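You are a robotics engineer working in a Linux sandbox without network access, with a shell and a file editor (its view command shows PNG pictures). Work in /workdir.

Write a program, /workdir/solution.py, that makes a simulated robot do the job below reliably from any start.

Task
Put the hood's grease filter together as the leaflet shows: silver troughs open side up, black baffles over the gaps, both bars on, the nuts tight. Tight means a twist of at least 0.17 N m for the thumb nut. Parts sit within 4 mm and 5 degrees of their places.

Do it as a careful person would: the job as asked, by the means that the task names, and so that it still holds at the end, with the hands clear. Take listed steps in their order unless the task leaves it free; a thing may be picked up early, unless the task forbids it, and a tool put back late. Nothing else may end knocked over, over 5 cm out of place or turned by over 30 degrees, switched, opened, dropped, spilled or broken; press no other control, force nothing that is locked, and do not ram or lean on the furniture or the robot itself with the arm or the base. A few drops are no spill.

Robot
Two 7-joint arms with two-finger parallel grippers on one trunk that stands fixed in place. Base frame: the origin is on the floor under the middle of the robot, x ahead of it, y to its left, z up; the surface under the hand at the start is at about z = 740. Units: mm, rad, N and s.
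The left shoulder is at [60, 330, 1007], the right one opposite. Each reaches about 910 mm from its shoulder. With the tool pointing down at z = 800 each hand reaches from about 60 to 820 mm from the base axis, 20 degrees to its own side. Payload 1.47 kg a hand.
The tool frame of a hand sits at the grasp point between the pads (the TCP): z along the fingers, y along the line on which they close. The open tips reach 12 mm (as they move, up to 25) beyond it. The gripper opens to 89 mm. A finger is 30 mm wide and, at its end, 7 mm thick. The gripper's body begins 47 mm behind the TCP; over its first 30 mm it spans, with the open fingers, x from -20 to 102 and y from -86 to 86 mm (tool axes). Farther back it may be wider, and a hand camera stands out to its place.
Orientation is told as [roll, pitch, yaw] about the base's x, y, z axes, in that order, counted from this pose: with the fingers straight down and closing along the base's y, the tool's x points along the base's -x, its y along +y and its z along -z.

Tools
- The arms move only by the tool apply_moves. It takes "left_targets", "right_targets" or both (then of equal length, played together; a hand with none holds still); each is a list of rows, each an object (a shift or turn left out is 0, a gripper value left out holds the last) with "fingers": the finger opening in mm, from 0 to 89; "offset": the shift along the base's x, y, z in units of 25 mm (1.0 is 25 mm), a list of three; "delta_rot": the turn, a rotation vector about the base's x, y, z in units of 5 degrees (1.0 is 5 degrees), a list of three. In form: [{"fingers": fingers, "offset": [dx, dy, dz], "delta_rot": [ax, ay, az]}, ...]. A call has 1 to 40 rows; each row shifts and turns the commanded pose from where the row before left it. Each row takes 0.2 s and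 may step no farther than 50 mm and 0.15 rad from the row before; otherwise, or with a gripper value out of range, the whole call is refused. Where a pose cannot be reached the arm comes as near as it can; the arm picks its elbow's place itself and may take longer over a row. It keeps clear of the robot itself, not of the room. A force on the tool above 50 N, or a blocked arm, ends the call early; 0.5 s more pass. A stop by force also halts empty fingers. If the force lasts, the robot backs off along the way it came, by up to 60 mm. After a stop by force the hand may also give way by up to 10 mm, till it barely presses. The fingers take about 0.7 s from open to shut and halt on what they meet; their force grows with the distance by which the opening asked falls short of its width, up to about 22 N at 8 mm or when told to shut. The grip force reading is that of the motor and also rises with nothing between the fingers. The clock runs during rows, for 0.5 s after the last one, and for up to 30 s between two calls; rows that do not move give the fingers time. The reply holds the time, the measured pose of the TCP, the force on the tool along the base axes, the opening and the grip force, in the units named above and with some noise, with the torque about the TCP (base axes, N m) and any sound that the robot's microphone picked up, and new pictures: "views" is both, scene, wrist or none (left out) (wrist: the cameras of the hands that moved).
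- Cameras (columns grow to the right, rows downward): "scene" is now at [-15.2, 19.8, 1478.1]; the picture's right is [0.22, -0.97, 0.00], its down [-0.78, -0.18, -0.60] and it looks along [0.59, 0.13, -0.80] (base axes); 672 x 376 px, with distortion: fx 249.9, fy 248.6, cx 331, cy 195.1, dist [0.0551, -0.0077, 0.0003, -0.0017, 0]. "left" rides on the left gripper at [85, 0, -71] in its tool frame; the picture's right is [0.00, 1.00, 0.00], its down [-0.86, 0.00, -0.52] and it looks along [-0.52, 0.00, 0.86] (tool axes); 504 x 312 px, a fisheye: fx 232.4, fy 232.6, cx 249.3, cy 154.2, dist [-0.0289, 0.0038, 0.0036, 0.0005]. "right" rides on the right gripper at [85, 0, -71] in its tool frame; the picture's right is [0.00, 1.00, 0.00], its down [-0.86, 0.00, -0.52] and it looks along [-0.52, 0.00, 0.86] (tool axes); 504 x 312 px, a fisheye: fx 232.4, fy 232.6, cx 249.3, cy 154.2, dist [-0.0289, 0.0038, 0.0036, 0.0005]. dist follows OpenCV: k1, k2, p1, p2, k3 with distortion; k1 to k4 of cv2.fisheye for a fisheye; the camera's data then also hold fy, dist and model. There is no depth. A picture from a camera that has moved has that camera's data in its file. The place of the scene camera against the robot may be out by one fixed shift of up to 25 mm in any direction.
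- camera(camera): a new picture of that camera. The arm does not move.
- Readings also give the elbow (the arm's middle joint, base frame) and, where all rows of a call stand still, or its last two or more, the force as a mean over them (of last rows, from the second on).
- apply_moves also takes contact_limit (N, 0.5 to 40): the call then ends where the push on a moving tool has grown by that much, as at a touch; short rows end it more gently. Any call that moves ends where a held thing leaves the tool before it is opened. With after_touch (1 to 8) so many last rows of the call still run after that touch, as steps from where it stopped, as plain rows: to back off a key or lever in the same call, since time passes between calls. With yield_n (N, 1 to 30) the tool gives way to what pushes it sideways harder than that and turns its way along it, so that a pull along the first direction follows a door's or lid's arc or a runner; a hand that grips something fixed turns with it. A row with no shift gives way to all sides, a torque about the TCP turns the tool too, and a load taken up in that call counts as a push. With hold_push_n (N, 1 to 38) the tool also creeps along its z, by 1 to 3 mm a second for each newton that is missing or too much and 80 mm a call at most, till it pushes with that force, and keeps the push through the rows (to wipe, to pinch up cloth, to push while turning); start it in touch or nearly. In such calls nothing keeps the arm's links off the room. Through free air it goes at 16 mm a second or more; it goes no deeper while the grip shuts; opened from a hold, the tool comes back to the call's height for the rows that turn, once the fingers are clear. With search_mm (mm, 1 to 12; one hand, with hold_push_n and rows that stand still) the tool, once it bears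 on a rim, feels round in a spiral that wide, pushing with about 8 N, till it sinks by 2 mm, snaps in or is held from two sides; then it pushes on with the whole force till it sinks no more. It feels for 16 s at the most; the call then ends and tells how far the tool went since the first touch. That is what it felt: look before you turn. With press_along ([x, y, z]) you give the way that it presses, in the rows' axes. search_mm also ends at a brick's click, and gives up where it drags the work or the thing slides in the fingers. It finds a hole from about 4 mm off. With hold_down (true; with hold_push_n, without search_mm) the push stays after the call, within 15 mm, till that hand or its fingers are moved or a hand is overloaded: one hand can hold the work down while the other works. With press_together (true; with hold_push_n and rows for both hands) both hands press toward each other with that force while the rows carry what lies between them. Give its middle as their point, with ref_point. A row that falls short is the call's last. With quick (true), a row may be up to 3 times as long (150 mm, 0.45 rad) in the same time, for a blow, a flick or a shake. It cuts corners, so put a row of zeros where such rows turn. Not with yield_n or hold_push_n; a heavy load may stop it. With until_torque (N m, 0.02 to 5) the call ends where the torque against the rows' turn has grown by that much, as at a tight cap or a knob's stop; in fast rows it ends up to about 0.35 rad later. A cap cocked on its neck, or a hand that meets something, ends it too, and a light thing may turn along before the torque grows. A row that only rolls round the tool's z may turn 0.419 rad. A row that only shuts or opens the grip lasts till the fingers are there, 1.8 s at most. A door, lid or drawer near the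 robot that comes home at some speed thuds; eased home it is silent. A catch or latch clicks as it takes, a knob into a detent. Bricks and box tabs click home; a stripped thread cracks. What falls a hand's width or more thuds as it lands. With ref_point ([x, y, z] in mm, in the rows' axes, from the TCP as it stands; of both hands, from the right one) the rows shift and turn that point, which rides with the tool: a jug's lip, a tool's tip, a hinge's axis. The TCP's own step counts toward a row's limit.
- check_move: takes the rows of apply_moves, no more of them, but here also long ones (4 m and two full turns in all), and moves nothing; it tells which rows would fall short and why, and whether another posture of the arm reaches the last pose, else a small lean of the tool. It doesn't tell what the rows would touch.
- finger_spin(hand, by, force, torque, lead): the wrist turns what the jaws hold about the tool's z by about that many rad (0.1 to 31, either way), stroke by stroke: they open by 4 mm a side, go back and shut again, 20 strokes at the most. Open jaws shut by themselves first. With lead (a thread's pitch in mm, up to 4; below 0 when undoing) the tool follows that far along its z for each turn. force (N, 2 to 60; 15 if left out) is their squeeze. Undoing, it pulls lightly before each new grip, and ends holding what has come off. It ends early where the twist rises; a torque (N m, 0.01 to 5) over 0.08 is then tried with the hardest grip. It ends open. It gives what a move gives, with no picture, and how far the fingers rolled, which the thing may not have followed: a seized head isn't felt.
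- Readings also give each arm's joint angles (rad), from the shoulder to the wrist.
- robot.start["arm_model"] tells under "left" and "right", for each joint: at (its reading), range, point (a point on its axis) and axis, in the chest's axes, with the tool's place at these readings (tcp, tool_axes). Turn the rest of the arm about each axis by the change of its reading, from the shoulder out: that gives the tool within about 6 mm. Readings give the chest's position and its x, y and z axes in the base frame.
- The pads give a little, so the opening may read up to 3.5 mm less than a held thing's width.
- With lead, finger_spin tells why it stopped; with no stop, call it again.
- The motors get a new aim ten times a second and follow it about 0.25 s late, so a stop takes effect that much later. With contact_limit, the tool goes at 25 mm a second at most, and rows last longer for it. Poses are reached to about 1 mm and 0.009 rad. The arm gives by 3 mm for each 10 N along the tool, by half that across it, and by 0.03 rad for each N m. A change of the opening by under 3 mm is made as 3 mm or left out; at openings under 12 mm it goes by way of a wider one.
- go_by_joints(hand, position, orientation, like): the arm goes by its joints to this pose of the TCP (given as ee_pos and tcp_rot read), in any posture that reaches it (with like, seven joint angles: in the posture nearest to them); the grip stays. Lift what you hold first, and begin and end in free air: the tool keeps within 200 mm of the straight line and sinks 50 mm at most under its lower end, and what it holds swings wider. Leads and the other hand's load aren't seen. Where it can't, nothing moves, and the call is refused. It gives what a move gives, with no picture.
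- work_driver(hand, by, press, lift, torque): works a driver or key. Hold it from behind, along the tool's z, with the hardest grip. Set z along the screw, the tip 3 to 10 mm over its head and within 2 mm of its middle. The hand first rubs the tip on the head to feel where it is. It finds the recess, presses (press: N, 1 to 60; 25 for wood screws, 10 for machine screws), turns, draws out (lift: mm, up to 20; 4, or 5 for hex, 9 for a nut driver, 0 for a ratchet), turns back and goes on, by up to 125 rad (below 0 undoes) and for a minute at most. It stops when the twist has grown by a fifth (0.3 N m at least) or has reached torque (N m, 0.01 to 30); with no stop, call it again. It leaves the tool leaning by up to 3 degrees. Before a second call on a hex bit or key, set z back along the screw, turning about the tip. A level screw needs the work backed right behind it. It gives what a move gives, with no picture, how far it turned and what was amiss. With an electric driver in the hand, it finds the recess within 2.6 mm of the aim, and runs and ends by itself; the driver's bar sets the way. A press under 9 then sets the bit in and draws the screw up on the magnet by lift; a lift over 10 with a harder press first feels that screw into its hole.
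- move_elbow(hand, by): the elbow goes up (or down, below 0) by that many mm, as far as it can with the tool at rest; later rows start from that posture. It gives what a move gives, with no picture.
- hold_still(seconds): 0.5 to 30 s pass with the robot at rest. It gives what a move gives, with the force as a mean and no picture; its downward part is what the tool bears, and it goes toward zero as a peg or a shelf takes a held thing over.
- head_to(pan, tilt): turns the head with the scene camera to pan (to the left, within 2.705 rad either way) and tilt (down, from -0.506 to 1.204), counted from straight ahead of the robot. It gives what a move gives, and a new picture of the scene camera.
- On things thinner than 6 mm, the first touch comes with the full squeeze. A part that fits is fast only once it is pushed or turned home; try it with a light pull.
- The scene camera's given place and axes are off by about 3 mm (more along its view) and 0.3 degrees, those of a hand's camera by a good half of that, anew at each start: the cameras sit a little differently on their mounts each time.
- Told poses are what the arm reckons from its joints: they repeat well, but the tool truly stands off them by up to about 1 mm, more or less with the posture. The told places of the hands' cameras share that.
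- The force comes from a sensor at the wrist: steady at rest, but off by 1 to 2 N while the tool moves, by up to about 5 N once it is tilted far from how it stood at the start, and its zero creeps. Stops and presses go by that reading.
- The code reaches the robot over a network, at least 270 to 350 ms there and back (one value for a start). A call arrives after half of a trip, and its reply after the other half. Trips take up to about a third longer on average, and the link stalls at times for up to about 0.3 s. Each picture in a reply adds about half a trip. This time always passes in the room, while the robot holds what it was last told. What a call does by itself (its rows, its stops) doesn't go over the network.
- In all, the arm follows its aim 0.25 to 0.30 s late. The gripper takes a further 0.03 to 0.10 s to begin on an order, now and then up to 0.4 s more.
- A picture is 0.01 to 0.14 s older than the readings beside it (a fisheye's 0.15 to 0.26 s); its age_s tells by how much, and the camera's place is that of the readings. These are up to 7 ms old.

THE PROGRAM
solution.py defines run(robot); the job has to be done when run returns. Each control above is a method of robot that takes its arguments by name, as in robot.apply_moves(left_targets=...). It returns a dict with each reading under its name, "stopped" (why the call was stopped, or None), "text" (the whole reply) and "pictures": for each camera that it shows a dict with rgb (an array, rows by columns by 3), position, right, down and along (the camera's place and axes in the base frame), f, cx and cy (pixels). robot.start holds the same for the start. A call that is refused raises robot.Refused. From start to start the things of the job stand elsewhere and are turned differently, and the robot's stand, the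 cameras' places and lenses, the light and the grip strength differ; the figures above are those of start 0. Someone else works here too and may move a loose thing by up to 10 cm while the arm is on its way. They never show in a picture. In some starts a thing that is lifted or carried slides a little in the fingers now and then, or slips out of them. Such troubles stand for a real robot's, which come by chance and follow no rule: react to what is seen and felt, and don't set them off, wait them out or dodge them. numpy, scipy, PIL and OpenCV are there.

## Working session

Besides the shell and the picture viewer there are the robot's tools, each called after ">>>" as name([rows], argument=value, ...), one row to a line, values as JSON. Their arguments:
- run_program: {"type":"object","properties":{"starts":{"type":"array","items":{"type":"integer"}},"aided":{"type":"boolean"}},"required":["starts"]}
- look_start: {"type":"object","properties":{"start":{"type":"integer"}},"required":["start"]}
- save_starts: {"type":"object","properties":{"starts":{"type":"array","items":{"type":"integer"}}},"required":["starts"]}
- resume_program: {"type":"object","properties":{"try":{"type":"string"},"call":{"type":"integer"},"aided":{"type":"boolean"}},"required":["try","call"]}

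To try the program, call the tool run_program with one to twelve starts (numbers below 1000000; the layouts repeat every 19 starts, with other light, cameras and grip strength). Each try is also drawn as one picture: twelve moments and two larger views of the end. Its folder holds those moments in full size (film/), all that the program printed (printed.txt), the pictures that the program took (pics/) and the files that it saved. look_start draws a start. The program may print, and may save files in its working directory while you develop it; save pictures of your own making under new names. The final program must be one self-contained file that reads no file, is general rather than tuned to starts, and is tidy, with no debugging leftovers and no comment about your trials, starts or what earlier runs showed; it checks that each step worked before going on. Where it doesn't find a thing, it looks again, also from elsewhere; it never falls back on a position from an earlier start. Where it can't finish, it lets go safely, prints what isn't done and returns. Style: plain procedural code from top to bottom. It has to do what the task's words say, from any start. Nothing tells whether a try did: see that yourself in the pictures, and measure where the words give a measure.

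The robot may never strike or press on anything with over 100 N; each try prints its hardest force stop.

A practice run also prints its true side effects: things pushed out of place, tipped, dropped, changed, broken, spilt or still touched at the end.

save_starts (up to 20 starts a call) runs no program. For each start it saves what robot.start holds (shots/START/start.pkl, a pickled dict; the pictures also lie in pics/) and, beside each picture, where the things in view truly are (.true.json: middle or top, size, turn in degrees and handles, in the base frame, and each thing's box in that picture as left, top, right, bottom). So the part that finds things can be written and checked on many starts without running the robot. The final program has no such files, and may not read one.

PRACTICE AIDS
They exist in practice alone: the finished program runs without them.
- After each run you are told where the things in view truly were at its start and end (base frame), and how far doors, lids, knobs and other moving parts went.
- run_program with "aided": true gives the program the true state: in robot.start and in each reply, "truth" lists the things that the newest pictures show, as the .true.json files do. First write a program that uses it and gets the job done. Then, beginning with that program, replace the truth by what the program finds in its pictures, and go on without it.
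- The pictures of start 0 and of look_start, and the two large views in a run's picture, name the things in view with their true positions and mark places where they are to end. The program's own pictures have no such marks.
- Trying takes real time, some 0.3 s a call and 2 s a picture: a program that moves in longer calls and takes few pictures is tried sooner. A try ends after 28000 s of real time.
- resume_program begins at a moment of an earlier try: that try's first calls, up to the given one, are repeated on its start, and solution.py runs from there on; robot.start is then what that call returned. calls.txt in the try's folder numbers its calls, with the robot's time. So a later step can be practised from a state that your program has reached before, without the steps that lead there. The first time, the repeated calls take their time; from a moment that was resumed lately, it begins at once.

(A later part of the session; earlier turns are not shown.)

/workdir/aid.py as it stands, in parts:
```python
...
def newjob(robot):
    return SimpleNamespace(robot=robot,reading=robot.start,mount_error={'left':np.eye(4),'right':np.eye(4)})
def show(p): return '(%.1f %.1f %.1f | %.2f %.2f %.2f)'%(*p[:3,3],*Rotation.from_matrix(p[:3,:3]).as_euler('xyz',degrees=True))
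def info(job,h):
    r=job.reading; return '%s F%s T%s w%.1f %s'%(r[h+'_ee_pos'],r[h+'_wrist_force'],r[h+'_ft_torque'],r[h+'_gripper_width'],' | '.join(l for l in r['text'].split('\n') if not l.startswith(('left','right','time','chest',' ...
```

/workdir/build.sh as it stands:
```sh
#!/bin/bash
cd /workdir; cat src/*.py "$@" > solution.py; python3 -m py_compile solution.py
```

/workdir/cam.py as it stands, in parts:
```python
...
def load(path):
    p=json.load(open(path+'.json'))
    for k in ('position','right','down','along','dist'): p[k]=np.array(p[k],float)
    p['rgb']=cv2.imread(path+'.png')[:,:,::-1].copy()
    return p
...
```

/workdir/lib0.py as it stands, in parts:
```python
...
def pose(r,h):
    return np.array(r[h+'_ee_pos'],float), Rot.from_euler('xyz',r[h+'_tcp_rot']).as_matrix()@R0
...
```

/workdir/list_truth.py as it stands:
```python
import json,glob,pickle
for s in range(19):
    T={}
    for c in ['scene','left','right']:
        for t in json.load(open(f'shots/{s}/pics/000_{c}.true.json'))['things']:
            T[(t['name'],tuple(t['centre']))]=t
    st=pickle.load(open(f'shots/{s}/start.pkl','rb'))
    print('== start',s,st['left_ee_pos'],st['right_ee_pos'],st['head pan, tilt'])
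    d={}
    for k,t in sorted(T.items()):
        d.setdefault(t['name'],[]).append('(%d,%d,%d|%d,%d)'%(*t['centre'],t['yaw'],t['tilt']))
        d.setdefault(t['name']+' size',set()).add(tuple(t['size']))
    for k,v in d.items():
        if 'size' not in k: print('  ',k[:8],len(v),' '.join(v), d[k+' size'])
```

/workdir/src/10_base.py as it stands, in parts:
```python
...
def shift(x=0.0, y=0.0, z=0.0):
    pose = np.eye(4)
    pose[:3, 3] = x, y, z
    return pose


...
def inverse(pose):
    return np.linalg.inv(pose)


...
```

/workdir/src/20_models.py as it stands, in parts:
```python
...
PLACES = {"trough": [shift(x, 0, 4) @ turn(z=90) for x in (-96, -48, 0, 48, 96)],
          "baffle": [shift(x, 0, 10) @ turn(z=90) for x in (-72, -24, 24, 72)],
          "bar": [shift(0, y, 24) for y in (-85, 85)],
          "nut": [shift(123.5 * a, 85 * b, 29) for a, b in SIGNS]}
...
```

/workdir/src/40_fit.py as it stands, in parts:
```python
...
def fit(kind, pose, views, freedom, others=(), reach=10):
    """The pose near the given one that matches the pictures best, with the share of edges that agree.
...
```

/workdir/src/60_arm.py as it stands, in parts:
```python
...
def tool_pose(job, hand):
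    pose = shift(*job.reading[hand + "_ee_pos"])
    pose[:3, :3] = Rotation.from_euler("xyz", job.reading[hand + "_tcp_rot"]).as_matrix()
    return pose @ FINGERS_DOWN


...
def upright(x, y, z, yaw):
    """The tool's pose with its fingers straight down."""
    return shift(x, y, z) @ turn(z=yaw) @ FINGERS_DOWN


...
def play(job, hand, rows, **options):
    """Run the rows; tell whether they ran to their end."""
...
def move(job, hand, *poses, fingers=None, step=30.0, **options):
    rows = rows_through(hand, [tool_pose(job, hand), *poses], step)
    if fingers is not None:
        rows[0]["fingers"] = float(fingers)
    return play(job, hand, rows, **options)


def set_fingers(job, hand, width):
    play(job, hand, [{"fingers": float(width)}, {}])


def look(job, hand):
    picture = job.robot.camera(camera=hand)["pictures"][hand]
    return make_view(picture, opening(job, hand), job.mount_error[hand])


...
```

```bash
cd /workdir && cat src/30_pictures.py src/40_fit.py src/60_arm.py
```

```text
# ---------------------------------------------------------------- pictures of the hand cameras

MOUNT = shift(85, 0, -71) @ turn(y=-31.1) @ turn(z=90)


def pixels(view, points):
    """Fisheye projection of points in the camera's frame."""
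    x, y, z = np.moveaxis(points, -1, 0)
    radius = np.hypot(x, y) + 1e-9
    angle = np.arctan2(radius, z)
    k, a2 = view.dist, np.minimum(angle, 1.4) ** 2
    scale = angle * (1 + a2 * (k[0] + a2 * (k[1] + a2 * (k[2] + a2 * k[3])))) / radius
    return np.stack([x * scale, y * scale], -1) * view.focal + view.centre


def project(view, points):
    return pixels(view, carry(inverse(view.camera), points))


def sample(image, places, mode=cv2.INTER_LINEAR):
    places = places.astype(np.float32)
    return cv2.remap(image, places[..., 0], places[..., 1], mode, borderMode=cv2.BORDER_REPLICATE)


def in_sight(view, places):
    return sample(view.open, places[None], cv2.INTER_NEAREST)[0] > 0


def make_view(picture, opening, mount_error):
    """A picture with its camera's pose, its tool's pose and the mask of what the gripper leaves open."""
    told = np.eye(4)
    told[:3] = np.stack([picture[key] for key in ("right", "down", "along", "position")], 1)
    told[:3, :3] = Rotation.from_matrix(told[:3, :3]).as_matrix()
    rgb = np.asarray(picture["rgb"])
    view = SimpleNamespace(told=told, camera=told @ mount_error, tool=told @ inverse(MOUNT), dist=picture["dist"],
                           focal=np.array([picture["f"], picture["fy"]]), centre=np.array([picture["cx"], picture["cy"]]),
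                           log=cv2.GaussianBlur(np.log(rgb.astype(np.float32) + 20), (0, 0), 0.6), rgb=rgb)
    height, width = rgb.shape[:2]
    rows, columns = np.mgrid[:height, :width]
    shut = (np.hypot(columns - width / 2, rows - height / 2) > width / 2 - 4) | (rows > height - 20)
    shut = shut.astype(np.uint8)
    shut[[0, -1]] = shut[:, [0, -1]] = 1
    for hull in finger_hulls(opening):
        outline = pixels(view, carry(inverse(MOUNT @ mount_error), hull))
        cv2.fillConvexPoly(shut, cv2.convexHull(np.round(outline).astype(np.int32)), 1)
    view.open = 1 - cv2.dilate(shut, np.ones((7, 7), np.uint8))
    return view


# ---------------------------------------------------------------- fitting a shape to the edges in pictures

def visible_edges(view, kind, pose, others):
    """The part's edge points that this view shows, and where in the picture."""
    edges = edges_from(kind, (inverse(pose) @ view.camera)[:3, 3])
    points = carry(pose, edges[:, :3])
    places = project(view, points)
    keep = in_sight(view, places)
    for other in others:
        if keep.any() and apart(other.pose, pose) < 300:
            local = inverse(other.pose)
            keep[keep] = ~blocked(carry(local, points[keep]), (local @ view.camera)[:3, 3], SHAPES[other.kind].boxes)
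    return edges[keep], places[keep]


def edge_profiles(view, kind, pose, others, reach):
    """Across each visible edge point: the picture's edges nearby, and how the point moves with the pose."""
    edges, places = visible_edges(view, kind, pose, others)
    if len(edges) < 4:
        return None
    points = edges[:, :3]
    to_camera = inverse(view.camera) @ pose
    slopes = np.stack([pixels(view, carry(to_camera, points + step)) - places for step in 0.1 * np.eye(3)], -1) / 0.1
    along = unit(np.einsum("nij,nj->ni", slopes, edges[:, 3:]))
    across = along[:, ::-1] * (1, -1)
    pull = np.einsum("ni,nij->nj", across, slopes)
    steps = np.arange(-reach - 1, reach + 1.1, 0.5)
    strip = sum(sample(view.log, places[:, None] + steps[:, None] * across[:, None] + k * along[:, None],
                       cv2.INTER_CUBIC) for k in (-1.5, 0, 1.5)) / 3
    contrast = np.sqrt(((strip[:, 2:] - strip[:, :-2]) ** 2).mean(2))
    before, middle, after = contrast[:, :-2], contrast[:, 1:-1], contrast[:, 2:]
    peak = (middle > before) & (middle >= after)
    offset = steps[2:-2] + peak * 0.25 * (before - after) / np.minimum(before - 2 * middle + after, -1e-9)
    return SimpleNamespace(offset=offset, strength=peak * middle ** 2 / (middle ** 2 + 0.03 ** 2),
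                           motion=np.hstack([pull, np.radians(np.cross(points, pull))]))


def all_profiles(views, kind, pose, others, reach):
    found = [p for p in (edge_profiles(view, kind, pose, others, reach) for view in views) if p]
    return SimpleNamespace(**{key: np.vstack([vars(p)[key] for p in found]) for key in vars(found[0])}) if found else None


def attraction(profiles, moved, blur):
    """For each edge point: how far off the picture's edge lies, its weight, and how well they agree."""
    miss = profiles.offset - moved[:, None]
    match = profiles.strength * np.exp(-miss ** 2 / (2 * blur ** 2))
    total = match.sum(1)
    return (match * miss).sum(1) / (total + 1e-9), total / (total + 0.15), match.max(1)


def best_jump(profiles, freedom, reach):
    """The change of pose, among many tried, that lays the most edge points on edges."""
    blur = np.exp(-np.arange(-8, 9) ** 2 / (2 * 2.6 ** 2)).astype(np.float32)
    table = cv2.filter2D(profiles.strength.astype(np.float32), -1, blur[None], borderType=cv2.BORDER_CONSTANT)
    table = np.pad(np.minimum(table, 1), ((0, 0), (1, 1)), constant_values=0.15)
    random = np.random.default_rng(0)
    rows = np.arange(0, len(table), 1 + len(table) // 500)
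    best = np.zeros((1, 6))
    for spread in (1.0, 0.5, 0.25, 0.12):
        tries = np.vstack([best, np.repeat(best, 800 // len(best), 0) + random.normal(size=(800, 6)) * freedom * spread])
        columns = np.clip(np.round(2 * (tries @ profiles.motion[rows].T + reach) + 1), 0, table.shape[1] - 1)
        merit = table[rows, columns.astype(int)].mean(1) - 0.003 * ((tries / freedom) ** 2).sum(1)
        best = tries[np.argsort(-merit)[:8]]
    return best[0]


def fit(kind, pose, views, freedom, others=(), reach=10):
    """The pose near the given one that matches the pictures best, with the share of edges that agree.

    freedom gives the expected error along and about the part's own axes (mm, degrees)."""
    freedom = np.maximum(np.array(freedom, float), 1e-4)
    profiles = all_profiles(views, kind, pose, others, reach)
    if profiles is None:
        return pose, 0.0
    change = best_jump(profiles, freedom, reach)
    for blurs in ((1.6, 1.6, 1.2, 1.2), (1.0, 1.0, 0.8, 0.8)):
        profiles = all_profiles(views, kind, pose @ nudge(change), others, 4)
        if profiles is None:
            return pose, 0.0
        step = np.zeros(6)
        for blur in blurs:
            miss, weight, _ = attraction(profiles, profiles.motion @ step, blur)
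            weighted = profiles.motion.T * weight
            step += np.linalg.solve(weighted @ profiles.motion + np.diag(freedom ** -2),
                                    weighted @ miss - (change + step) / freedom ** 2)
        change = change + step
    return pose @ nudge(change), float(attraction(profiles, profiles.motion @ step, 1.0)[2].mean())


def calibrate(views, frame):
    """How the camera sits on its mount, from views of the frame with the wrist turned differently."""
    freedom = np.array([5, 5, 0.5, 0.1, 0.1, 2] + [1.7] * 3 + [0.17] * 3)
    change = np.zeros(12)
    for blur in (3, 2.5, 2, 1.5, 1.2, 1, 1, 0.8):
        pose = frame @ nudge(change[:6])
        matrix, pull = np.diag(freedom ** -2), -change / freedom ** 2
        for view in views:
            view.camera = view.told @ nudge(change[6:])
            profiles = edge_profiles(view, "frame", pose, (), 7)
            if profiles is None:
                continue
            local = inverse(pose) @ view.camera
            as_frame = [local @ nudge(-0.01 * step) @ inverse(local) for step in np.eye(6)]
            as_frame = np.array([np.r_[m[:3, 3], turn_of(m)] / 0.01 for m in as_frame])
            motion = np.hstack([profiles.motion, profiles.motion @ as_frame.T])
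            miss, weight, _ = attraction(profiles, np.zeros(len(motion)), blur)
            matrix += 0.2 * (motion.T * weight) @ motion
            pull += 0.2 * (motion.T * weight) @ miss
        change += np.linalg.solve(matrix, pull)
    return nudge(change[6:]), frame @ nudge(change[:6])


# ---------------------------------------------------------------- moving the arms

def tool_pose(job, hand):
    pose = shift(*job.reading[hand + "_ee_pos"])
    pose[:3, :3] = Rotation.from_euler("xyz", job.reading[hand + "_tcp_rot"]).as_matrix()
    return pose @ FINGERS_DOWN


def opening(job, hand):
    return job.reading[hand + "_gripper_width"]


def upright(x, y, z, yaw):
    """The tool's pose with its fingers straight down."""
    return shift(x, y, z) @ turn(z=yaw) @ FINGERS_DOWN


def lean_and_yaw(hand, tool):
    """A tool's orientation as a lean after a yaw, the yaw counted within the range of the wrist."""
    axis = np.cross(UP, -tool[:3, 2])
    lean = unit(axis) * np.degrees(np.arctan2(np.linalg.norm(axis), -tool[2, 2]))
    yaw = yaw_of(turn(*-lean) @ tool @ FINGERS_DOWN)
    return lean, SIDE[hand] * ((SIDE[hand] * yaw + 25) % 360 - 25)


def stretch(hand, tool):
    """The distance from the shoulder to the wrist that this pose needs; the arm gives 649 mm."""
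    to_shoulder = np.array([60, 330 * SIDE[hand], 1007]) - carry(tool, (0, 0, -247))
    along = to_shoulder @ tool[:3, 2]
    return float(np.hypot(along, np.linalg.norm(to_shoulder - along * tool[:3, 2]) - 76))


def row(start, end):
    return {"offset": ((end[:3, 3] - start[:3, 3]) / 25).tolist(), "delta_rot": (turn_of(end @ inverse(start)) / 5).tolist()}


def rows_through(hand, poses, step):
    """Rows that lead the tool through the poses in straight lines."""
    rows = []
    for start, end in zip(poses, poses[1:]):
        (lean0, yaw0), (lean1, yaw1) = lean_and_yaw(hand, start), lean_and_yaw(hand, end)
        way = end[:3, 3] - start[:3, 3]
        count = int(max(np.linalg.norm(way) / step, (abs(yaw1 - yaw0) + np.linalg.norm(lean1 - lean0)) / 7.5)) + 1
        between = [shift(*start[:3, 3] + s * way) @ turn(*lean0 + s * (lean1 - lean0))
                   @ turn(z=yaw0 + s * (yaw1 - yaw0)) @ FINGERS_DOWN for s in np.linspace(0, 1, count + 1)]
        rows += [row(a, b) for a, b in zip(between, between[1:])]
    return rows


def play(job, hand, rows, **options):
    """Run the rows; tell whether they ran to their end."""
    for first in range(0, len(rows), 40):
        job.reading = job.robot.apply_moves(**{hand + "_targets": rows[first:first + 40]}, **options)
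        if job.reading["stopped"]:
            return False
    return True


def move(job, hand, *poses, fingers=None, step=30.0, **options):
    rows = rows_through(hand, [tool_pose(job, hand), *poses], step)
    if fingers is not None:
        rows[0]["fingers"] = float(fingers)
    return play(job, hand, rows, **options)


def set_fingers(job, hand, width):
    play(job, hand, [{"fingers": float(width)}, {}])


def look(job, hand):
    picture = job.robot.camera(camera=hand)["pictures"][hand]
    return make_view(picture, opening(job, hand), job.mount_error[hand])


def park(job, hand):
    """Bring the arm to its side of the table, in a posture from which the wrist can turn both ways."""
    job.reading = job.robot.go_by_joints(hand=hand, position=[400, 400 * SIDE[hand], 1000],
                                         orientation=[0, 0, SIDE[hand] * np.pi / 2], like=[-0.2, -0.3, 0, 2.2, 0, 1.1, -1.8])
```

```bash
cd /workdir && cat aid.py exp6.py dev.py && cat mont.py
```

```text
import pickle
KIND={'filter frame':'frame','silver trough':'trough','black baffle':'baffle','clamp bar':'bar','thumb nut':'nut'}
def truth_parts(T):
    out=[]
    for t in T:
        if t['name'] not in KIND: continue
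        k=KIND[t['name']]; c=t['centre']
        out.append(SimpleNamespace(kind=k,tilt=t['tilt'],pose=shift(c[0],c[1],c[2]-t['size'][2]/2)@turn(z=t['yaw']+(90 if k in('trough','baffle') else 0))))
    return out
def newjob(robot):
    return SimpleNamespace(robot=robot,reading=robot.start,mount_error={'left':np.eye(4),'right':np.eye(4)})
def show(p): return '(%.1f %.1f %.1f | %.2f %.2f %.2f)'%(*p[:3,3],*Rotation.from_matrix(p[:3,:3]).as_euler('xyz',degrees=True))
def info(job,h):
    r=job.reading; return '%s F%s T%s w%.1f %s'%(r[h+'_ee_pos'],r[h+'_wrist_force'],r[h+'_ft_torque'],r[h+'_gripper_width'],' | '.join(l for l in r['text'].split('\n') if not l.startswith(('left','right','time','chest','head'))))
def aligned(hand,pose,x,z):
    for flip in (0,180):
        g=pose@turn(z=flip)@shift(x,0,z)@FINGERS_DOWN
        if 45<=SIDE[hand]*lean_and_yaw(hand,g)[1]<225: return g
def run(robot):
    job=newjob(robot); parts=truth_parts(robot.start['truth'])
    frame=[p for p in parts if p.kind=='frame'][0]
    park(job,'left'); park(job,'right'); print(job.reading['left_joint angles'],job.reading['right_joint angles'])
    for h in ('right','left'):
        V=[]
        for yaw in (60,150,240):
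            move(job,h,upright(frame.pose[0,3],frame.pose[1,3],850,SIDE[h]*yaw)); V.append(look(job,h))
        job.mount_error[h],frame.pose=calibrate(V,frame.pose); print(h,show(job.mount_error[h]),show(frame.pose))
        park(job,h)
    done=[frame]
    for kind,hands in (('trough',['left']*5),('baffle',['right']*4),('bar',['left','right'])):
        places=list(PLACES[kind])
        for h in hands:
            part=max([p for p in parts if p.kind==kind and p not in done],key=lambda p:p.pose[1,3]*SIDE[h]-0.1*p.pose[0,3]) if 0 else max([p for p in parts if p.kind==kind and not any(p is d for d in done)],key=lambda p:p.pose[1,3]*SIDE[h]-p.pose[0,3])
            k=int(np.argmax([(frame.pose@q)[1,3]*SIDE[h] for q in places])); place=places.pop(k)
            off,hz,wide={'trough':(-15,27.5,42),'baffle':(-15,27.5,42),'bar':(0,32.5,30)}[kind]
            g=aligned(h,part.pose,off,hz)
            move(job,h,shift(z=90)@g,fingers=89); V=[look(job,h)]
            move(job,h,shift(0,0,40)@g@shift(20,30,0)); V.append(look(job,h))
            part.pose,sc=fit(kind,part.pose,V,(2,2,1,.3,.3,1)); 
            g=aligned(h,part.pose,off,hz)
            move(job,h,shift(z=25)@g,fingers=wide); move(job,h,g,step=8,contact_limit=4); set_fingers(job,h,0)
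            print(kind,show(part.pose),'%.2f'%sc,'grip',info(job,h))
            hold=inverse(tool_pose(job,h))@part.pose
            move(job,h,shift(z=50)@g,step=20)
            target=aligned(h,frame.pose@place,0,0)@FINGERS_DOWN
            hold=hold if hold[0,0]<0 else hold@turn(z=180)
            lift={'trough':24,'baffle':18,'bar':19}[kind]
            t=shift(z=lift)@target@inverse(hold)
            inward=np.sign((inverse(t)@frame.pose)[1,3])
            A=t@shift(15,0,-20) if kind!='bar' else t@shift(30,45*inward,-45)
            move(job,h,shift(z=10)@A,A); v=look(job,h)
            held,sc=fit(kind,v.tool@hold,[v],(3,.3,1.5,.15,1,.4)); hold=inverse(v.tool)@held
            frame.pose,sf=fit('frame',frame.pose,[v],(1.5,1.5,.5,.05,.05,.4),done[1:]+[SimpleNamespace(kind=kind,pose=held)])
            target=aligned(h,frame.pose@place,0,0)@FINGERS_DOWN
            print('   hold',show(hold@turn(y=180)),'%.2f'%sc,'frame',show(frame.pose),'%.2f'%sf)
            t=shift(z=lift)@target@inverse(hold)
            for it in range(4):
                play(job,h,rows_through(h,[v.tool,t],20))
                v=look(job,h); e=inverse(shift(z=lift)@target)@v.tool@hold
                print('   err',show(e))
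                if abs(e[0,3])<.4 and abs(e[1,3])+1.7*abs(yaw_of(e))<.7: break
            z0=tool_pose(job,h)[2,3]
            play(job,h,[{'offset':[0,0,-3/25]}]*(lift//3+2),contact_limit=3)
            print('   down %.1f of %d'%(z0-tool_pose(job,h)[2,3],lift),info(job,h)[:75])
            set_fingers(job,h,wide-4)
            move(job,h,shift(z=45)@tool_pose(job,h),step=15); v=look(job,h)
            part.pose,sc=fit(kind,target,[v],(1,1,1,.5,.5,.5),done); print('   seat',show(inverse(target)@part.pose),'%.2f'%sc)
            done.append(part)
            if kind=='bar': park(job,h)
        park(job,h)
    pickle.dump((job.mount_error,done),open('state.pkl','wb'))
import glob,json,pickle,os,sys
for _f in sorted(glob.glob('/workdir/src/*.py')): exec(compile(open(_f).read(),_f,'exec'))
def loadpic(path):
    p=json.load(open(path+'.json')); p['rgb']=cv2.imread(path+'.png')[:,:,::-1].copy(); return p
def save(name,ims,cols=2):
    H=max(i.shape[0] for i in ims); W=max(i.shape[1] for i in ims); rows=(len(ims)+cols-1)//cols
    M=np.zeros((rows*H,cols*W,3),np.uint8)
    for k,i in enumerate(ims): M[k//cols*H:k//cols*H+i.shape[0],k%cols*W:k%cols*W+i.shape[1]]=i
    cv2.imwrite('/workdir/tmp/'+name,M[:,:,::-1])
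def draw(view,parts,s=2,mask=False,label=''):
    im=cv2.resize(view.rgb,None,fx=s,fy=s,interpolation=cv2.INTER_CUBIC)
    if mask:
        for c in cv2.findContours(cv2.resize(view.open,None,fx=s,fy=s),cv2.RETR_LIST,cv2.CHAIN_APPROX_NONE)[0]: cv2.drawContours(im,[c],0,(0,255,255),1)
    col={'frame':(0,255,0),'trough':(0,200,255),'baffle':(255,0,255),'bar':(255,255,0),'nut':(255,0,0)}
    for k,pose in parts:
        e=edges_from(k,(inverse(pose)@view.camera)[:3,3]); uv=project(view,carry(pose,e[:,:3]))
        for u in uv[in_sight(view,uv)]:
            x,y=int((u[0]+.5)*s),int((u[1]+.5)*s); im[y:y+1+(s>=2),x:x+1+(s>=2)]=col.get(k,(255,255,255))
    cv2.putText(im,label,(3,14),0,0.45,(0,255,0),1)
    return im
import sys,cv2,numpy as np
# mont.py out scale cols rot files
out=sys.argv[1]; s=float(sys.argv[2]); cols=int(sys.argv[3]); rot=int(sys.argv[4])
ims=[]
for f in sys.argv[5:]:
    im=cv2.imread(f)
    if rot: im=im[::-1,::-1].copy()
    im=cv2.resize(im,None,fx=s,fy=s,interpolation=cv2.INTER_CUBIC if s>=1 else cv2.INTER_AREA)
    cv2.putText(im,f.split('/')[-1][:-4] ,(3,14),0,0.45,(0,255,0),1)
    ims.append(im)
H=max(i.shape[0] for i in ims); W=max(i.shape[1] for i in ims)
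rows=(len(ims)+cols-1)//cols
M=np.zeros((rows*H,cols*W,3),np.uint8)
for k,i in enumerate(ims): M[k//cols*H:k//cols*H+i.shape[0],k%cols*W:k%cols*W+i.shape[1]]=i
cv2.imwrite(out,M)
```

```bash
cd /workdir && ls runs runs/010_start6 runs/010_start6/film && tail -5 runs/010_start6/calls.txt && python3 list_truth.py | head -120
```

```text
runs:
002_start1
003_start1
005_start1
006_start2
007_start1
008_start20
009_start6
010_start6

runs/010_start6:
calls.txt
film
film.png
pics
printed.txt
solution.py
state.pkl

runs/010_start6/film:
00_0s.png
01_22s.png
02_50s.png
03_67s.png
04_84s.png
05_108s.png
06_130s.png
07_165s.png
08_196s.png
09_233s.png
10_291s.png
11_329s.png
211 322.0 s apply_moves
212 323.6 s apply_moves
213 323.9 s camera
214 327.4 s go_by_joints
215 328.4 s go_by_joints
== start 0 [437.8, 150.3, 996.4] [403.4, -226.6, 1069.1] [0.223, 0.927]
   black ba 4 (608,-185,755|2,0) (668,-183,755|2,0) (728,-181,755|2,0) (788,-180,755|2,0) {(31.0, 190.0, 14.0)}
   clamp ba 2 (666,495,759|1,0) (678,-321,759|2,0) {(268.0, 22.0, 22.0)}
   filter f 1 (611,87,759|93,0) {(270.0, 200.0, 38.0)}
   silver t 5 (544,354,756|1,0) (664,357,756|1,0) (724,358,756|1,0) (784,359,756|1,0) (854,432,748|177,0) {(30.0, 190.0, 16.0)}
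   thumb nu 4 (505,-157,751|136,44) (509,-322,749|71,15) (543,-236,755|80,0) (559,-99,755|116,0) {(25.0, 25.0, 15.0)}
== start 1 [380.3, 93.6, 1059.8] [394.7, -241.7, 1064.8] [-0.019, 0.897]
   black ba 4 (565,-240,755|-176,0) (615,-283,755|1,0) (673,-243,755|-174,0) (735,-279,755|1,0) {(31.0, 190.0, 14.0)}
   clamp ba 2 (623,-420,759|1,0) (630,403,759|0,0) {(268.0, 22.0, 22.0)}
   filter f 1 (581,11,759|10,0) {(270.0, 200.0, 38.0)}
   silver t 5 (458,247,755|-146,6) (565,265,756|0,0) (625,265,756|0,0) (685,265,756|0,0) (745,265,756|0,0) {(30.0, 190.0, 16.0)}
   thumb nu 4 (446,-259,752|-86,90) (478,-354,755|-174,0) (494,-261,755|-89,0) (678,-370,755|-179,0) {(25.0, 25.0, 15.0)}
== start 2 [450.7, 106.1, 1032.4] [391.8, -244.8, 1054.5] [0.014, 0.901]
   black ba 4 (602,-258,755|1,0) (662,-257,755|1,0) (736,-235,755|-177,0) (782,-254,755|1,0) {(31.0, 190.0, 14.0)}
   clamp ba 2 (522,-387,759|0,0) (728,405,759|176,0) {(268.0, 22.0, 22.0)}
   filter f 1 (655,10,759|163,0) {(270.0, 200.0, 38.0)}
   silver t 5 (525,279,756|-1,0) (585,278,756|-1,0) (645,278,756|-1,0) (705,277,756|-1,0) (765,276,756|-1,0) {(30.0, 190.0, 16.0)}
   thumb nu 4 (507,-228,755|-93,0) (507,-165,755|-149,0) (539,-276,755|-32,0) (546,-171,755|-15,0) {(25.0, 25.0, 15.0)}
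== start 3 [595.1, 259.8, 986.5] [550.5, -259.3, 993.5] [0.288, 0.71]
   black ba 4 (646,-183,755|0,0) (706,-182,755|0,0) (766,-182,755|0,0) (826,-181,755|0,0) {(31.0, 190.0, 14.0)}
   clamp ba 2 (627,510,759|-175,0) (770,-323,759|175,0) {(268.0, 22.0, 22.0)}
   filter f 1 (682,91,759|-84,0) {(270.0, 200.0, 38.0)}
   silver t 5 (605,365,756|0,0) (665,365,756|0,0) (725,365,756|0,0) (785,365,756|0,0) (851,442,756|15,0) {(30.0, 190.0, 16.0)}
   thumb nu 4 (573,-190,755|-46,0) (586,-103,755|-90,0) (587,-268,755|-90,0) (897,-230,747|94,0) {(25.0, 25.0, 15.0)}
== start 4 [381.7, 88.0, 1071.2] [568.3, -290.9, 984.4] [-0.023, 0.88]
   black ba 4 (538,-240,755|8,0) (597,-232,755|8,0) (657,-224,755|8,0) (725,-217,755|-176,0) {(31.0, 190.0, 14.0)}
   clamp ba 2 (621,-368,759|8,0) (628,457,759|-1,0) {(268.0, 22.0, 22.0)}
   filter f 1 (629,41,759|-170,0) {(270.0, 200.0, 38.0)}
   silver t 5 (502,320,756|-1,0) (562,320,756|-1,0) (622,319,756|-1,0) (742,318,756|-1,0) (797,377,753|2,18) {(30.0, 190.0, 16.0)}
   thumb nu 4 (453,-372,751|11,45) (459,-180,755|-30,0) (475,-223,755|-82,0) (494,-283,755|-165,0) {(25.0, 25.0, 15.0)}
== start 5 [422.9, 186.6, 1013.2] [448.1, -223.9, 1077.7] [0.208, 0.918]
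   black ba 4 (552,-172,755|-3,0) (611,-175,755|-3,0) (671,-178,755|-3,0) (731,-182,755|-3,0) {(31.0, 190.0, 14.0)}
   clamp ba 2 (609,-313,759|-3,0) (618,506,759|-3,0) {(268.0, 22.0, 22.0)}
   filter f 1 (572,91,759|-90,0) {(270.0, 200.0, 38.0)}
   silver t 5 (486,375,756|-3,0) (546,372,756|-3,0) (605,368,756|-3,0) (665,365,756|-3,0) (742,373,756|-10,0) {(30.0, 190.0, 16.0)}
   thumb nu 4 (447,-74,752|-98,90) (462,-142,755|-8,0) (490,-198,755|-93,0) (509,-96,755|141,0) {(25.0, 25.0, 15.0)}
== start 6 [434.6, 158.7, 1038.2] [402.1, -228.5, 1091.0] [0.058, 0.899]
   black ba 4 (551,-235,755|5,0) (611,-230,755|5,0) (671,-225,755|5,0) (731,-221,755|5,0) {(31.0, 190.0, 14.0)}
   clamp ba 2 (606,452,759|3,0) (627,-367,759|5,0) {(268.0, 22.0, 22.0)}
   filter f 1 (591,38,759|-91,0) {(270.0, 200.0, 38.0)}
   silver t 5 (488,308,756|3,0) (548,311,756|3,0) (608,314,756|3,0) (667,317,756|3,0) (727,320,756|3,0) {(30.0, 190.0, 16.0)}
   thumb nu 4 (445,-270,752|92,90) (456,-323,751|84,46) (460,-199,755|-37,0) (460,-143,755|-66,0) {(25.0, 25.0, 15.0)}
== start 7 [449.3, 114.5, 1034.1] [407.0, -219.6, 1048.9] [0.07, 0.916]
   black ba 4 (565,-235,755|0,0) (625,-235,755|0,0) (685,-235,755|0,0) (745,-235,755|0,0) {(31.0, 190.0, 14.0)}
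   clamp ba 2 (524,-370,759|-1,0) (638,461,759|7,0) {(268.0, 22.0, 22.0)}
   filter f 1 (589,57,759|-175,0) {(270.0, 200.0, 38.0)}
   silver t 5 (485,293,756|-177,0) (557,323,756|3,0) (617,327,756|3,0) (677,330,756|3,0) (737,333,756|3,0) {(30.0, 190.0, 16.0)}
   thumb nu 4 (461,-320,749|-136,14) (476,-137,755|47,0) (505,-320,755|-90,0) (746,-374,755|134,0) {(25.0, 25.0, 15.0)}
== start 8 [375.3, 109.3, 1076.5] [410.8, -213.0, 1046.7] [0.005, 0.881]
   black ba 4 (565,-235,755|0,0) (625,-235,755|0,0) (685,-235,755|0,0) (745,-235,755|0,0) {(31.0, 190.0, 14.0)}
   clamp ba 2 (630,-373,759|0,0) (630,453,759|0,0) {(268.0, 22.0, 22.0)}
   filter f 1 (582,44,759|-7,0) {(270.0, 200.0, 38.0)}
   silver t 5 (454,329,752|0,17) (550,286,756|3,0) (625,315,756|0,0) (685,315,756|0,0) (765,265,756|176,0) {(30.0, 190.0, 16.0)}
   thumb nu 4 (459,-120,747|-118,0) (463,-293,751|168,45) (473,-230,755|-126,0) (509,-156,755|57,0) {(25.0, 25.0, 15.0)}
== start 9 [461.0, 44.1, 985.7] [476.8, -427.6, 997.0] [-0.12, 0.876]
   black ba 4 (557,-328,755|-3,0) (617,-331,755|-3,0) (677,-334,755|-3,0) (737,-337,755|-3,0) {(31.0, 190.0, 14.0)}
   clamp ba 2 (615,-469,759|-3,0) (646,353,759|-1,0) {(268.0, 22.0, 22.0)}
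   filter f 1 (608,-64,759|-92,0) {(270.0, 200.0, 38.0)}
   silver t 5 (470,208,756|4,0) (530,213,756|4,0) (590,217,756|4,0) (649,222,756|4,0) (709,227,756|4,0) {(30.0, 190.0, 16.0)}
   thumb nu 4 (444,-288,752|-84,90) (485,-234,755|10,0) (493,-410,755|-93,0) (517,-307,755|-92,0) {(25.0, 25.0, 15.0)}
== start 10 [435.3, 157.0, 1060.3] [397.9, -235.7, 1072.6] [0.033, 0.888]
   black ba 4 (561,-223,755|0,0) (621,-223,755|0,0) (681,-223,755|0,0) (741,-224,755|0,0) {(31.0, 190.0, 14.0)}
   clamp ba 2 (605,455,759|3,0) (625,-361,759|0,0) {(268.0, 22.0, 22.0)}
   filter f 1 (572,46,759|-94,0) {(270.0, 200.0, 38.0)}
   silver t 5 (487,311,756|3,0) (547,314,756|3,0) (607,317,756|3,0) (667,320,756|3,0) (727,323,756|3,0) {(30.0, 190.0, 16.0)}
   thumb nu 4 (458,-134,751|98,42) (459,-208,752|159,51) (466,-300,755|-90,0) (501,-142,755|-90,0) {(25.0, 25.0, 15.0)}
== start 11 [385.2, 71.4, 1075.0] [405.5, -222.8, 1064.0] [-0.01, 0.867]
   black ba 4 (559,-238,755|0,0) (619,-238,755|0,0) (679,-238,755|0,0) (739,-238,755|0,0) {(31.0, 190.0, 14.0)}
   clamp ba 2 (624,-376,759|0,0) (630,453,759|0,0) {(268.0, 22.0, 22.0)}
   filter f 1 (620,1,759|-173,0) {(270.0, 200.0, 38.0)}
   silver t 5 (505,315,756|0,0) (565,315,756|0,0) (625,315,756|0,0) (685,315,756|0,0) (745,315,756|0,0) {(30.0, 190.0, 16.0)}
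   thumb nu 4 (467,-283,755|-171,0) (471,-179,755|-60,0) (792,-344,751|86,41) (792,-243,751|123,47) {(25.0, 25.0, 15.0)}
== start 12 [375.8, 111.2, 1067.9] [420.4, -192.1, 1056.1] [0.152, 0.904]
   black ba 4 (565,-235,755|0,0) (625,-235,755|0,0) (685,-235,755|0,0) (745,-235,755|0,0) {(31.0, 190.0, 14.0)}
   clamp ba 2 (620,454,759|-1,0) (656,-372,759|-177,0) {(268.0, 22.0, 22.0)}
   filter f 1 (564,42,759|-93,0) {(270.0, 200.0, 38.0)}
   silver t 5 (492,319,756|-1,0) (552,318,756|-1,0) (629,322,756|-1,0) (672,315,756|-1,0) (732,313,756|-1,0) {(30.0, 190.0, 16.0)}
   thumb nu 4 (476,-132,755|176,0) (490,-210,755|-110,0) (505,-265,755|-90,0) (522,-165,755|97,0) {(25.0, 25.0, 15.0)}
== start 13 [487.3, 96.1, 994.1] [412.8, -208.8, 1075.0] [0.065, 0.894]
   black ba 4 (550,-232,755|-3,0) (610,-235,755|-3,0) (670,-238,755|-3,0) (730,-242,755|-3,0) {(31.0, 190.0, 14.0)}
   clamp ba 2 (607,-373,759|-3,0) (613,410,759|-2,0) {(268.0, 22.0, 22.0)}
   filter f 1 (613,25,759|179,0) {(270.0, 200.0, 38.0)}
   silver t 5 (485,275,756|-2,0) (545,274,756|-2,0) (605,272,756|-2,0) (665,270,756|-2,0) (725,269,756|-2,0) {(30.0, 190.0, 16.0)}
   thumb nu 4 (453,-128,751|-104,45) (460,-201,755|123,0) (500,-295,755|100,0) (787,-205,750|80,36) {(25.0, 25.0, 15.0)}
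== start 14 [579.8, 221.3, 983.2] [463.2, -231.0, 1000.2] [0.007, 0.827]
   black ba 4 (615,-235,755|0,0) (675,-235,755|0,0) (735,-235,755|0,0) (812,-208,755|-176,0) {(31.0, 190.0, 14.0)}
   clamp ba 2 (664,453,759|-2,0) (680,-373,759|0,0) {(268.0, 22.0, 22.0)}
   filter f 1 (658,43,759|-88,0) {(270.0, 200.0, 38.0)}
   silver t 5 (535,319,756|-2,0) (595,317,756|-2,0) (655,315,756|-2,0) (714,313,756|-2,0) (774,311,756|-2,0) {(30.0, 190.0, 16.0)}
   thumb nu 4 (500,-229,752|94,90) (511,-336,749|153,15) (512,-170,751|94,44) (535,-276,755|136,0) {(25.0, 25.0, 15.0)}
== start 15 [373.8, 118.1, 1088.6] [523.4, -328.2, 982.5] [-0.033, 0.906]
   black ba 4 (565,-235,755|0,0) (625,-235,755|0,0) (685,-235,755|0,0) (745,-235,755|0,0) {(31.0, 190.0, 14.0)}
   clamp ba 2 (550,459,759|-176,0) (593,-381,759|172,0) {(268.0, 22.0, 22.0)}
   filter f 1 (594,31,759|177,0) {(270.0, 200.0, 38.0)}
   silver t 5 (460,298,755|-32,6) (565,315,756|0,0) (625,315,756|0,0) (685,315,756|0,0) (745,315,756|0,0) {(30.0, 190.0, 16.0)}
   thumb nu 4 (461,-264,749|166,15) (505,-265,755|-90,0) (507,-196,755|-1,0) (517,-305,755|169,0) {(25.0, 25.0, 15.0)}
== start 16 [439.7, 144.2, 1053.5] [412.6, -209.6, 1053.8] [0.131, 0.904]
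   black ba 4 (546,-231,755|-1,0) (606,-231,755|-1,0) (666,-232,755|-1,0) (726,-233,755|-1,0) {(31.0, 190.0, 14.0)}
   clamp ba 2 (609,-369,759|-1,0) (630,453,759|0,0) {(268.0, 22.0, 22.0)}
   filter f 1 (572,47,759|-97,0) {(270.0, 200.0, 38.0)}
   silver t 5 (460,413,753|179,20) (565,315,756|0,0) (625,315,756|0,0) (685,315,756|0,0) (745,315,756|0,0) {(30.0, 190.0, 16.0)}
   thumb nu 4 (461,-197,755|-168,0) (467,-326,755|-112,0) (486,-260,755|-91,0) (487,-150,755|-91,0) {(25.0, 25.0, 15.0)}
== start 17 [430.2, 170.4, 1033.3] [441.3, -141.5, 1057.9] [0.188, 0.859]
   black ba 4 (601,-137,755|-2,0) (661,-139,755|-2,0) (721,-141,755|-2,0) (781,-143,755|-2,0) {(31.0, 190.0, 14.0)}
   clamp ba 2 (661,-277,759|-2,0) (680,553,759|0,0) {(268.0, 22.0, 22.0)}
   filter f 1 (640,140,759|-90,0) {(270.0, 200.0, 38.0)}
   silver t 5 (517,396,756|-150,7) (615,415,756|0,0) (662,397,756|-178,0) (735,415,756|0,0) (795,415,756|0,0) {(30.0, 190.0, 16.0)}
   thumb nu 4 (509,-173,755|122,0) (517,-220,755|88,0) (537,-93,755|9,0) (539,-32,755|-92,0) {(25.0, 25.0, 15.0)}
== start 18 [427.7, 176.5, 1020.4] [417.0, -200.9, 1057.6] [0.014, 0.888]
   black ba 4 (553,-222,755|-3,0) (613,-225,755|-3,0) (673,-229,755|-3,0) (733,-233,755|-3,0) {(31.0, 190.0, 14.0)}
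   clamp ba 2 (610,-363,759|-3,0) (611,445,759|2,0) {(268.0, 22.0, 22.0)}
   filter f 1 (590,40,759|-90,0) {(270.0, 200.0, 38.0)}
   silver t 5 (492,302,756|2,0) (552,305,756|2,0) (612,307,756|2,0) (672,310,756|2,0) (732,313,756|2,0) {(30.0, 190.0, 16.0)}
   thumb nu 4 (446,-188,752|-98,90) (448,-144,752|91,90) (467,-266,755|-161,0) (493,-315,755|-5,0) {(25.0, 25.0, 15.0)}
```

View /workdir/start0/pics/000_scene.png

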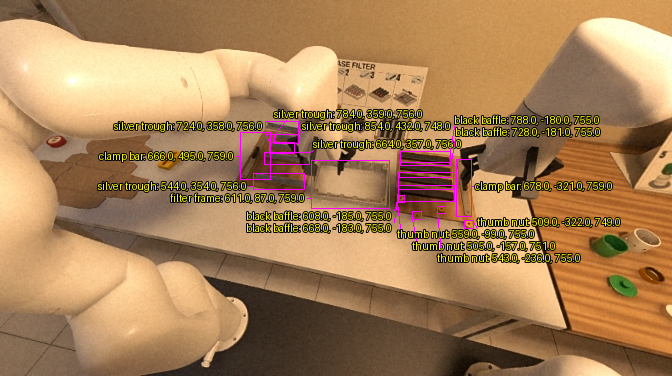

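```bash
cd /workdir && cat > exp7.py <<'EOF'
def run(robot):
    job=newjob(robot); h='right'
    job.mount_error,done=pickle.load(open('/workdir/runs/010_start6/state.pkl','rb'))
    frame=done[0]
    nut=SimpleNamespace(kind='nut',pose=shift(460,-143,748))
    g=upright(460,-143,748+29.5,-90)
    move(job,h,shift(z=70)@g,fingers=89); V=[look(job,h)]
    move(job,h,shift(0,0,30)@g@shift(10,20,0)); V.append(look(job,h))
    nut.pose,sc=fit('nut',nut.pose,V,(2,2,1,.5,.5,.01)); print(show(nut.pose),sc)
    g=upright(*nut.pose[:2,3],748+29.5,-90)
    move(job,h,shift(z=25)@g,fingers=38); move(job,h,g,step=8,contact_limit=4); set_fingers(job,h,0)
    print('grip',info(job,h))
    hold=inverse(tool_pose(job,h))@nut.pose
    move(job,h,shift(z=50)@g,step=20); v=look(job,h)
    held,sc=fit('nut',v.tool@hold,[v],(2,.3,1.5,.15,1,.01)); print(show(hold),show(inverse(v.tool)@held),sc)
    hold=inverse(v.tool)@held
    place=min([frame.pose@q for q in PLACES['nut']],key=lambda p:p[0,3]+p[1,3]); print(show(place))
    t=upright(*place[:2,3],769+29.5+9+6,-90)
    move(job,h,shift(z=20)@t@shift(-25,0,0)); v=look(job,h)
    frame.pose,sf=fit('frame',frame.pose,[v],(1.5,1.5,.5,.05,.05,.4),done[1:]); print(show(frame.pose),sf)
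    place=min([frame.pose@q for q in PLACES['nut']],key=lambda p:p[0,3]+p[1,3]); print(show(place))
    t=upright(*place[:2,3],769+29.5+9+6,-90)@shift(-hold[0,3],-hold[1,3],0)
    move(job,h,t); v=look(job,h); print('hover',show(v.tool@hold))
    play(job,h,[{'offset':[0,0,-2/25]}]*8,contact_limit=3); print('touch',info(job,h)); look(job,h)
    play(job,h,[{}]*3,hold_push_n=8,search_mm=3); print('search',info(job,h)); look(job,h)
    for k in range(4):
        job.reading=robot.finger_spin(hand=h,by=31,force=15,torque=0.25,lead=0.8); print('spin',info(job,h)); look(job,h)
    move(job,h,shift(z=45)@tool_pose(job,h),step=15); v=look(job,h)
EOF
./build.sh aid.py exp7.py
```

```text
(no output)
```

>>> resume_program(try="010_start6", call=215, aided=true)

```text
start 6: the program ran to its end; ended at 541 s after 27 calls; force stops 0; side effects: none; picture: runs/011_start6/film.png
truly, at the start (base frame, mm): filter frame middle [591.0, 38.0, 759.0], turned -91.0 degrees; silver trough middle [488.0, 308.0, 756.0], turned 3.0 degrees; silver trough middle [548.0, 311.0, 756.0], turned 3.0 degrees; silver trough middle [608.0, 314.0, 756.0], turned 3.0 degrees; silver trough middle [667.0, 317.0, 756.0], turned 3.0 degrees; silver trough middle [727.0, 320.0, 756.0], turned 3.0 degrees; black baffle middle [551.0, -235.0, 755.0], turned 5.0 degrees; black baffle middle [611.0, -230.0, 755.0], turned 5.0 degrees; black baffle middle [671.0, -225.0, 755.0], turned 5.0 degrees; black baffle middle [731.0, -221.0, 755.0], turned 5.0 degrees; clamp bar middle [606.0, 452.0, 759.0], turned 3.0 degrees; clamp bar middle [627.0, -367.0, 759.0], turned 5.0 degrees; thumb nut middle [460.0, -143.0, 755.0], turned -66.0 degrees; thumb nut middle [460.0, -199.0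, 755.0], turned -37.0 degrees; thumb nut middle [445.0, -270.0, 752.0], turned 92.0 degrees; thumb nut middle [456.0, -323.0, 751.0], turned 84.0 degrees
truly, at the end (base frame, mm): filter frame middle [589.0, 36.0, 759.0], turned -91.0 degrees; silver trough middle [590.0, 133.0, 752.0], turned 89.0 degrees; silver trough middle [590.0, 84.0, 752.0], turned 89.0 degrees; silver trough middle [590.0, 37.0, 752.0], turned 89.0 degrees; silver trough middle [589.0, -11.0, 752.0], turned 89.0 degrees; silver trough middle [588.0, -60.0, 752.0], turned 89.0 degrees; black baffle middle [588.0, -36.0, 757.0], turned -91.0 degrees; black baffle middle [589.0, 12.0, 757.0], turned -91.0 degrees; black baffle middle [590.0, 59.0, 757.0], turned -91.0 degrees; black baffle middle [591.0, 108.0, 757.0], turned -91.0 degrees; clamp bar middle [505.0, 38.0, 775.0], turned -91.0 degrees; clamp bar middle [674.0, 35.0, 775.0], turned 89.0 degrees; thumb nut middle [502.0, -85.0, 777.0], turned -109.0 degrees; thumb nut middle [460.0, -199.0, 755.0], turned -37.0 degrees; thumb nut middle [445.0, -270.0, 752.0], turned 92.0 degrees; thumb nut middle [456.0, -323.0, 751.0], turned 84.0 degrees
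(459.4 -144.7 747.3 | 0.15 -0.12 -0.00) 0.7879212466883869
grip [459.1, -144.9, 777.5] F[0.3, 0.1, 0.4] T[-0.03, 0.05, 0.0] w24.8 
(0.1 0.2 30.2 | 179.98 0.00 89.99) (0.0 0.1 30.9 | 179.99 0.23 89.99) 0.7448057337367414
(503.1 -83.9 769.7 | 0.00 -0.11 -90.98)
(591.4 37.8 740.6 | -0.00 -0.11 -90.63) 0.7969705874908755
(505.0 -84.7 769.9 | -0.00 -0.11 -90.63)
hover (504.8 -84.9 783.1 | 0.17 0.03 0.16)
touch [505.2, -84.4, 807.0] F[0.4, 0.1, 0.1] T[-0.02, 0.04, 0.0] w24.8 stopped in row 5 (right hand): the force on the tool changed by as much as was asked; the commanded pose now lies on the row's line, as far along as the tool got
search [504.8, -86.2, 803.0] F[5.2, 2.6, 6.6] T[0.05, -0.01, 0.01] w24.4 the right tool went since the first touch: [0.1, -1.6, -1.7]
spin [502.0, -86.3, 799.9] F[0.1, -0.2, 0.3] T[0.02, 0.01, 0.01] w37.6 fingers rolled: 20.246 | strokes: 7
spin [501.4, -85.7, 798.6] F[0.1, -0.2, 0.2] T[0.02, 0.02, 0.0] w37.6 fingers rolled: 15.533 | strokes: 6
spin [500.9, -85.0, 798.1] F[0.2, -0.2, 0.0] T[0.03, 0.04, 0.01] w37.6 fingers rolled: 2.321 | strokes: 3 | stopped: the twist at the wrist rose to the torque asked for
spin [501.0, -85.4, 798.4] F[0.4, -0.1, 0.1] T[0.01, 0.06, 0.01] w36.8 fingers rolled: 1.78 | strokes: 4 | stopped: the twist at the wrist rose to the torque asked for
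```

```bash
cd /workdir && cat runs/011_start6/calls.txt | tail -28 | tr '\n' ';'; ls runs/011_start6/pics | grep png | tr '\n' ' '; cat runs/011_start6/printed.txt | tail -5; python3 mont.py tmp/m.png 0.8 3 0 $(ls runs/011_start6/pics/*right.png | tail -12)
```

```text
215 328.4 s go_by_joints;216 331.4 s apply_moves;217 331.7 s camera;218 333.1 s apply_moves;219 333.4 s camera;220 335.1 s apply_moves;221 337.0 s apply_moves;222 338.6 s apply_moves;223 340.1 s apply_moves;224 340.4 s camera;225 341.8 s apply_moves;226 342.1 s camera;227 343.5 s apply_moves;228 343.8 s camera;229 345.8 s apply_moves;230 346.1 s camera;231 363.9 s apply_moves;232 364.2 s camera;233 427.4 s finger_spin;234 427.8 s camera;235 487.9 s finger_spin;236 488.2 s camera;237 512.3 s finger_spin;238 512.6 s camera;239 537.8 s finger_spin;240 538.1 s camera;241 539.9 s apply_moves;242 540.2 s camera;254_right.png 256_right.png 261_right.png 264_right.png 266_right.png 268_right.png 271_right.png 274_right.png 277_right.png 279_right.png 282_right.png 284_right.png search [504.8, -86.2, 803.0] F[5.2, 2.6, 6.6] T[0.05, -0.01, 0.01] w24.4 the right tool went since the first touch: [0.1, -1.6, -1.7]
spin [502.0, -86.3, 799.9] F[0.1, -0.2, 0.3] T[0.02, 0.01, 0.01] w37.6 fingers rolled: 20.246 | strokes: 7
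spin [501.4, -85.7, 798.6] F[0.1, -0.2, 0.2] T[0.02, 0.02, 0.0] w37.6 fingers rolled: 15.533 | strokes: 6
spin [500.9, -85.0, 798.1] F[0.2, -0.2, 0.0] T[0.03, 0.04, 0.01] w37.6 fingers rolled: 2.321 | strokes: 3 | stopped: the twist at the wrist rose to the torque asked for
spin [501.0, -85.4, 798.4] F[0.4, -0.1, 0.1] T[0.01, 0.06, 0.01] w36.8 fingers rolled: 1.78 | strokes: 4 | stopped: the twist at the wrist rose to the torque asked for
```

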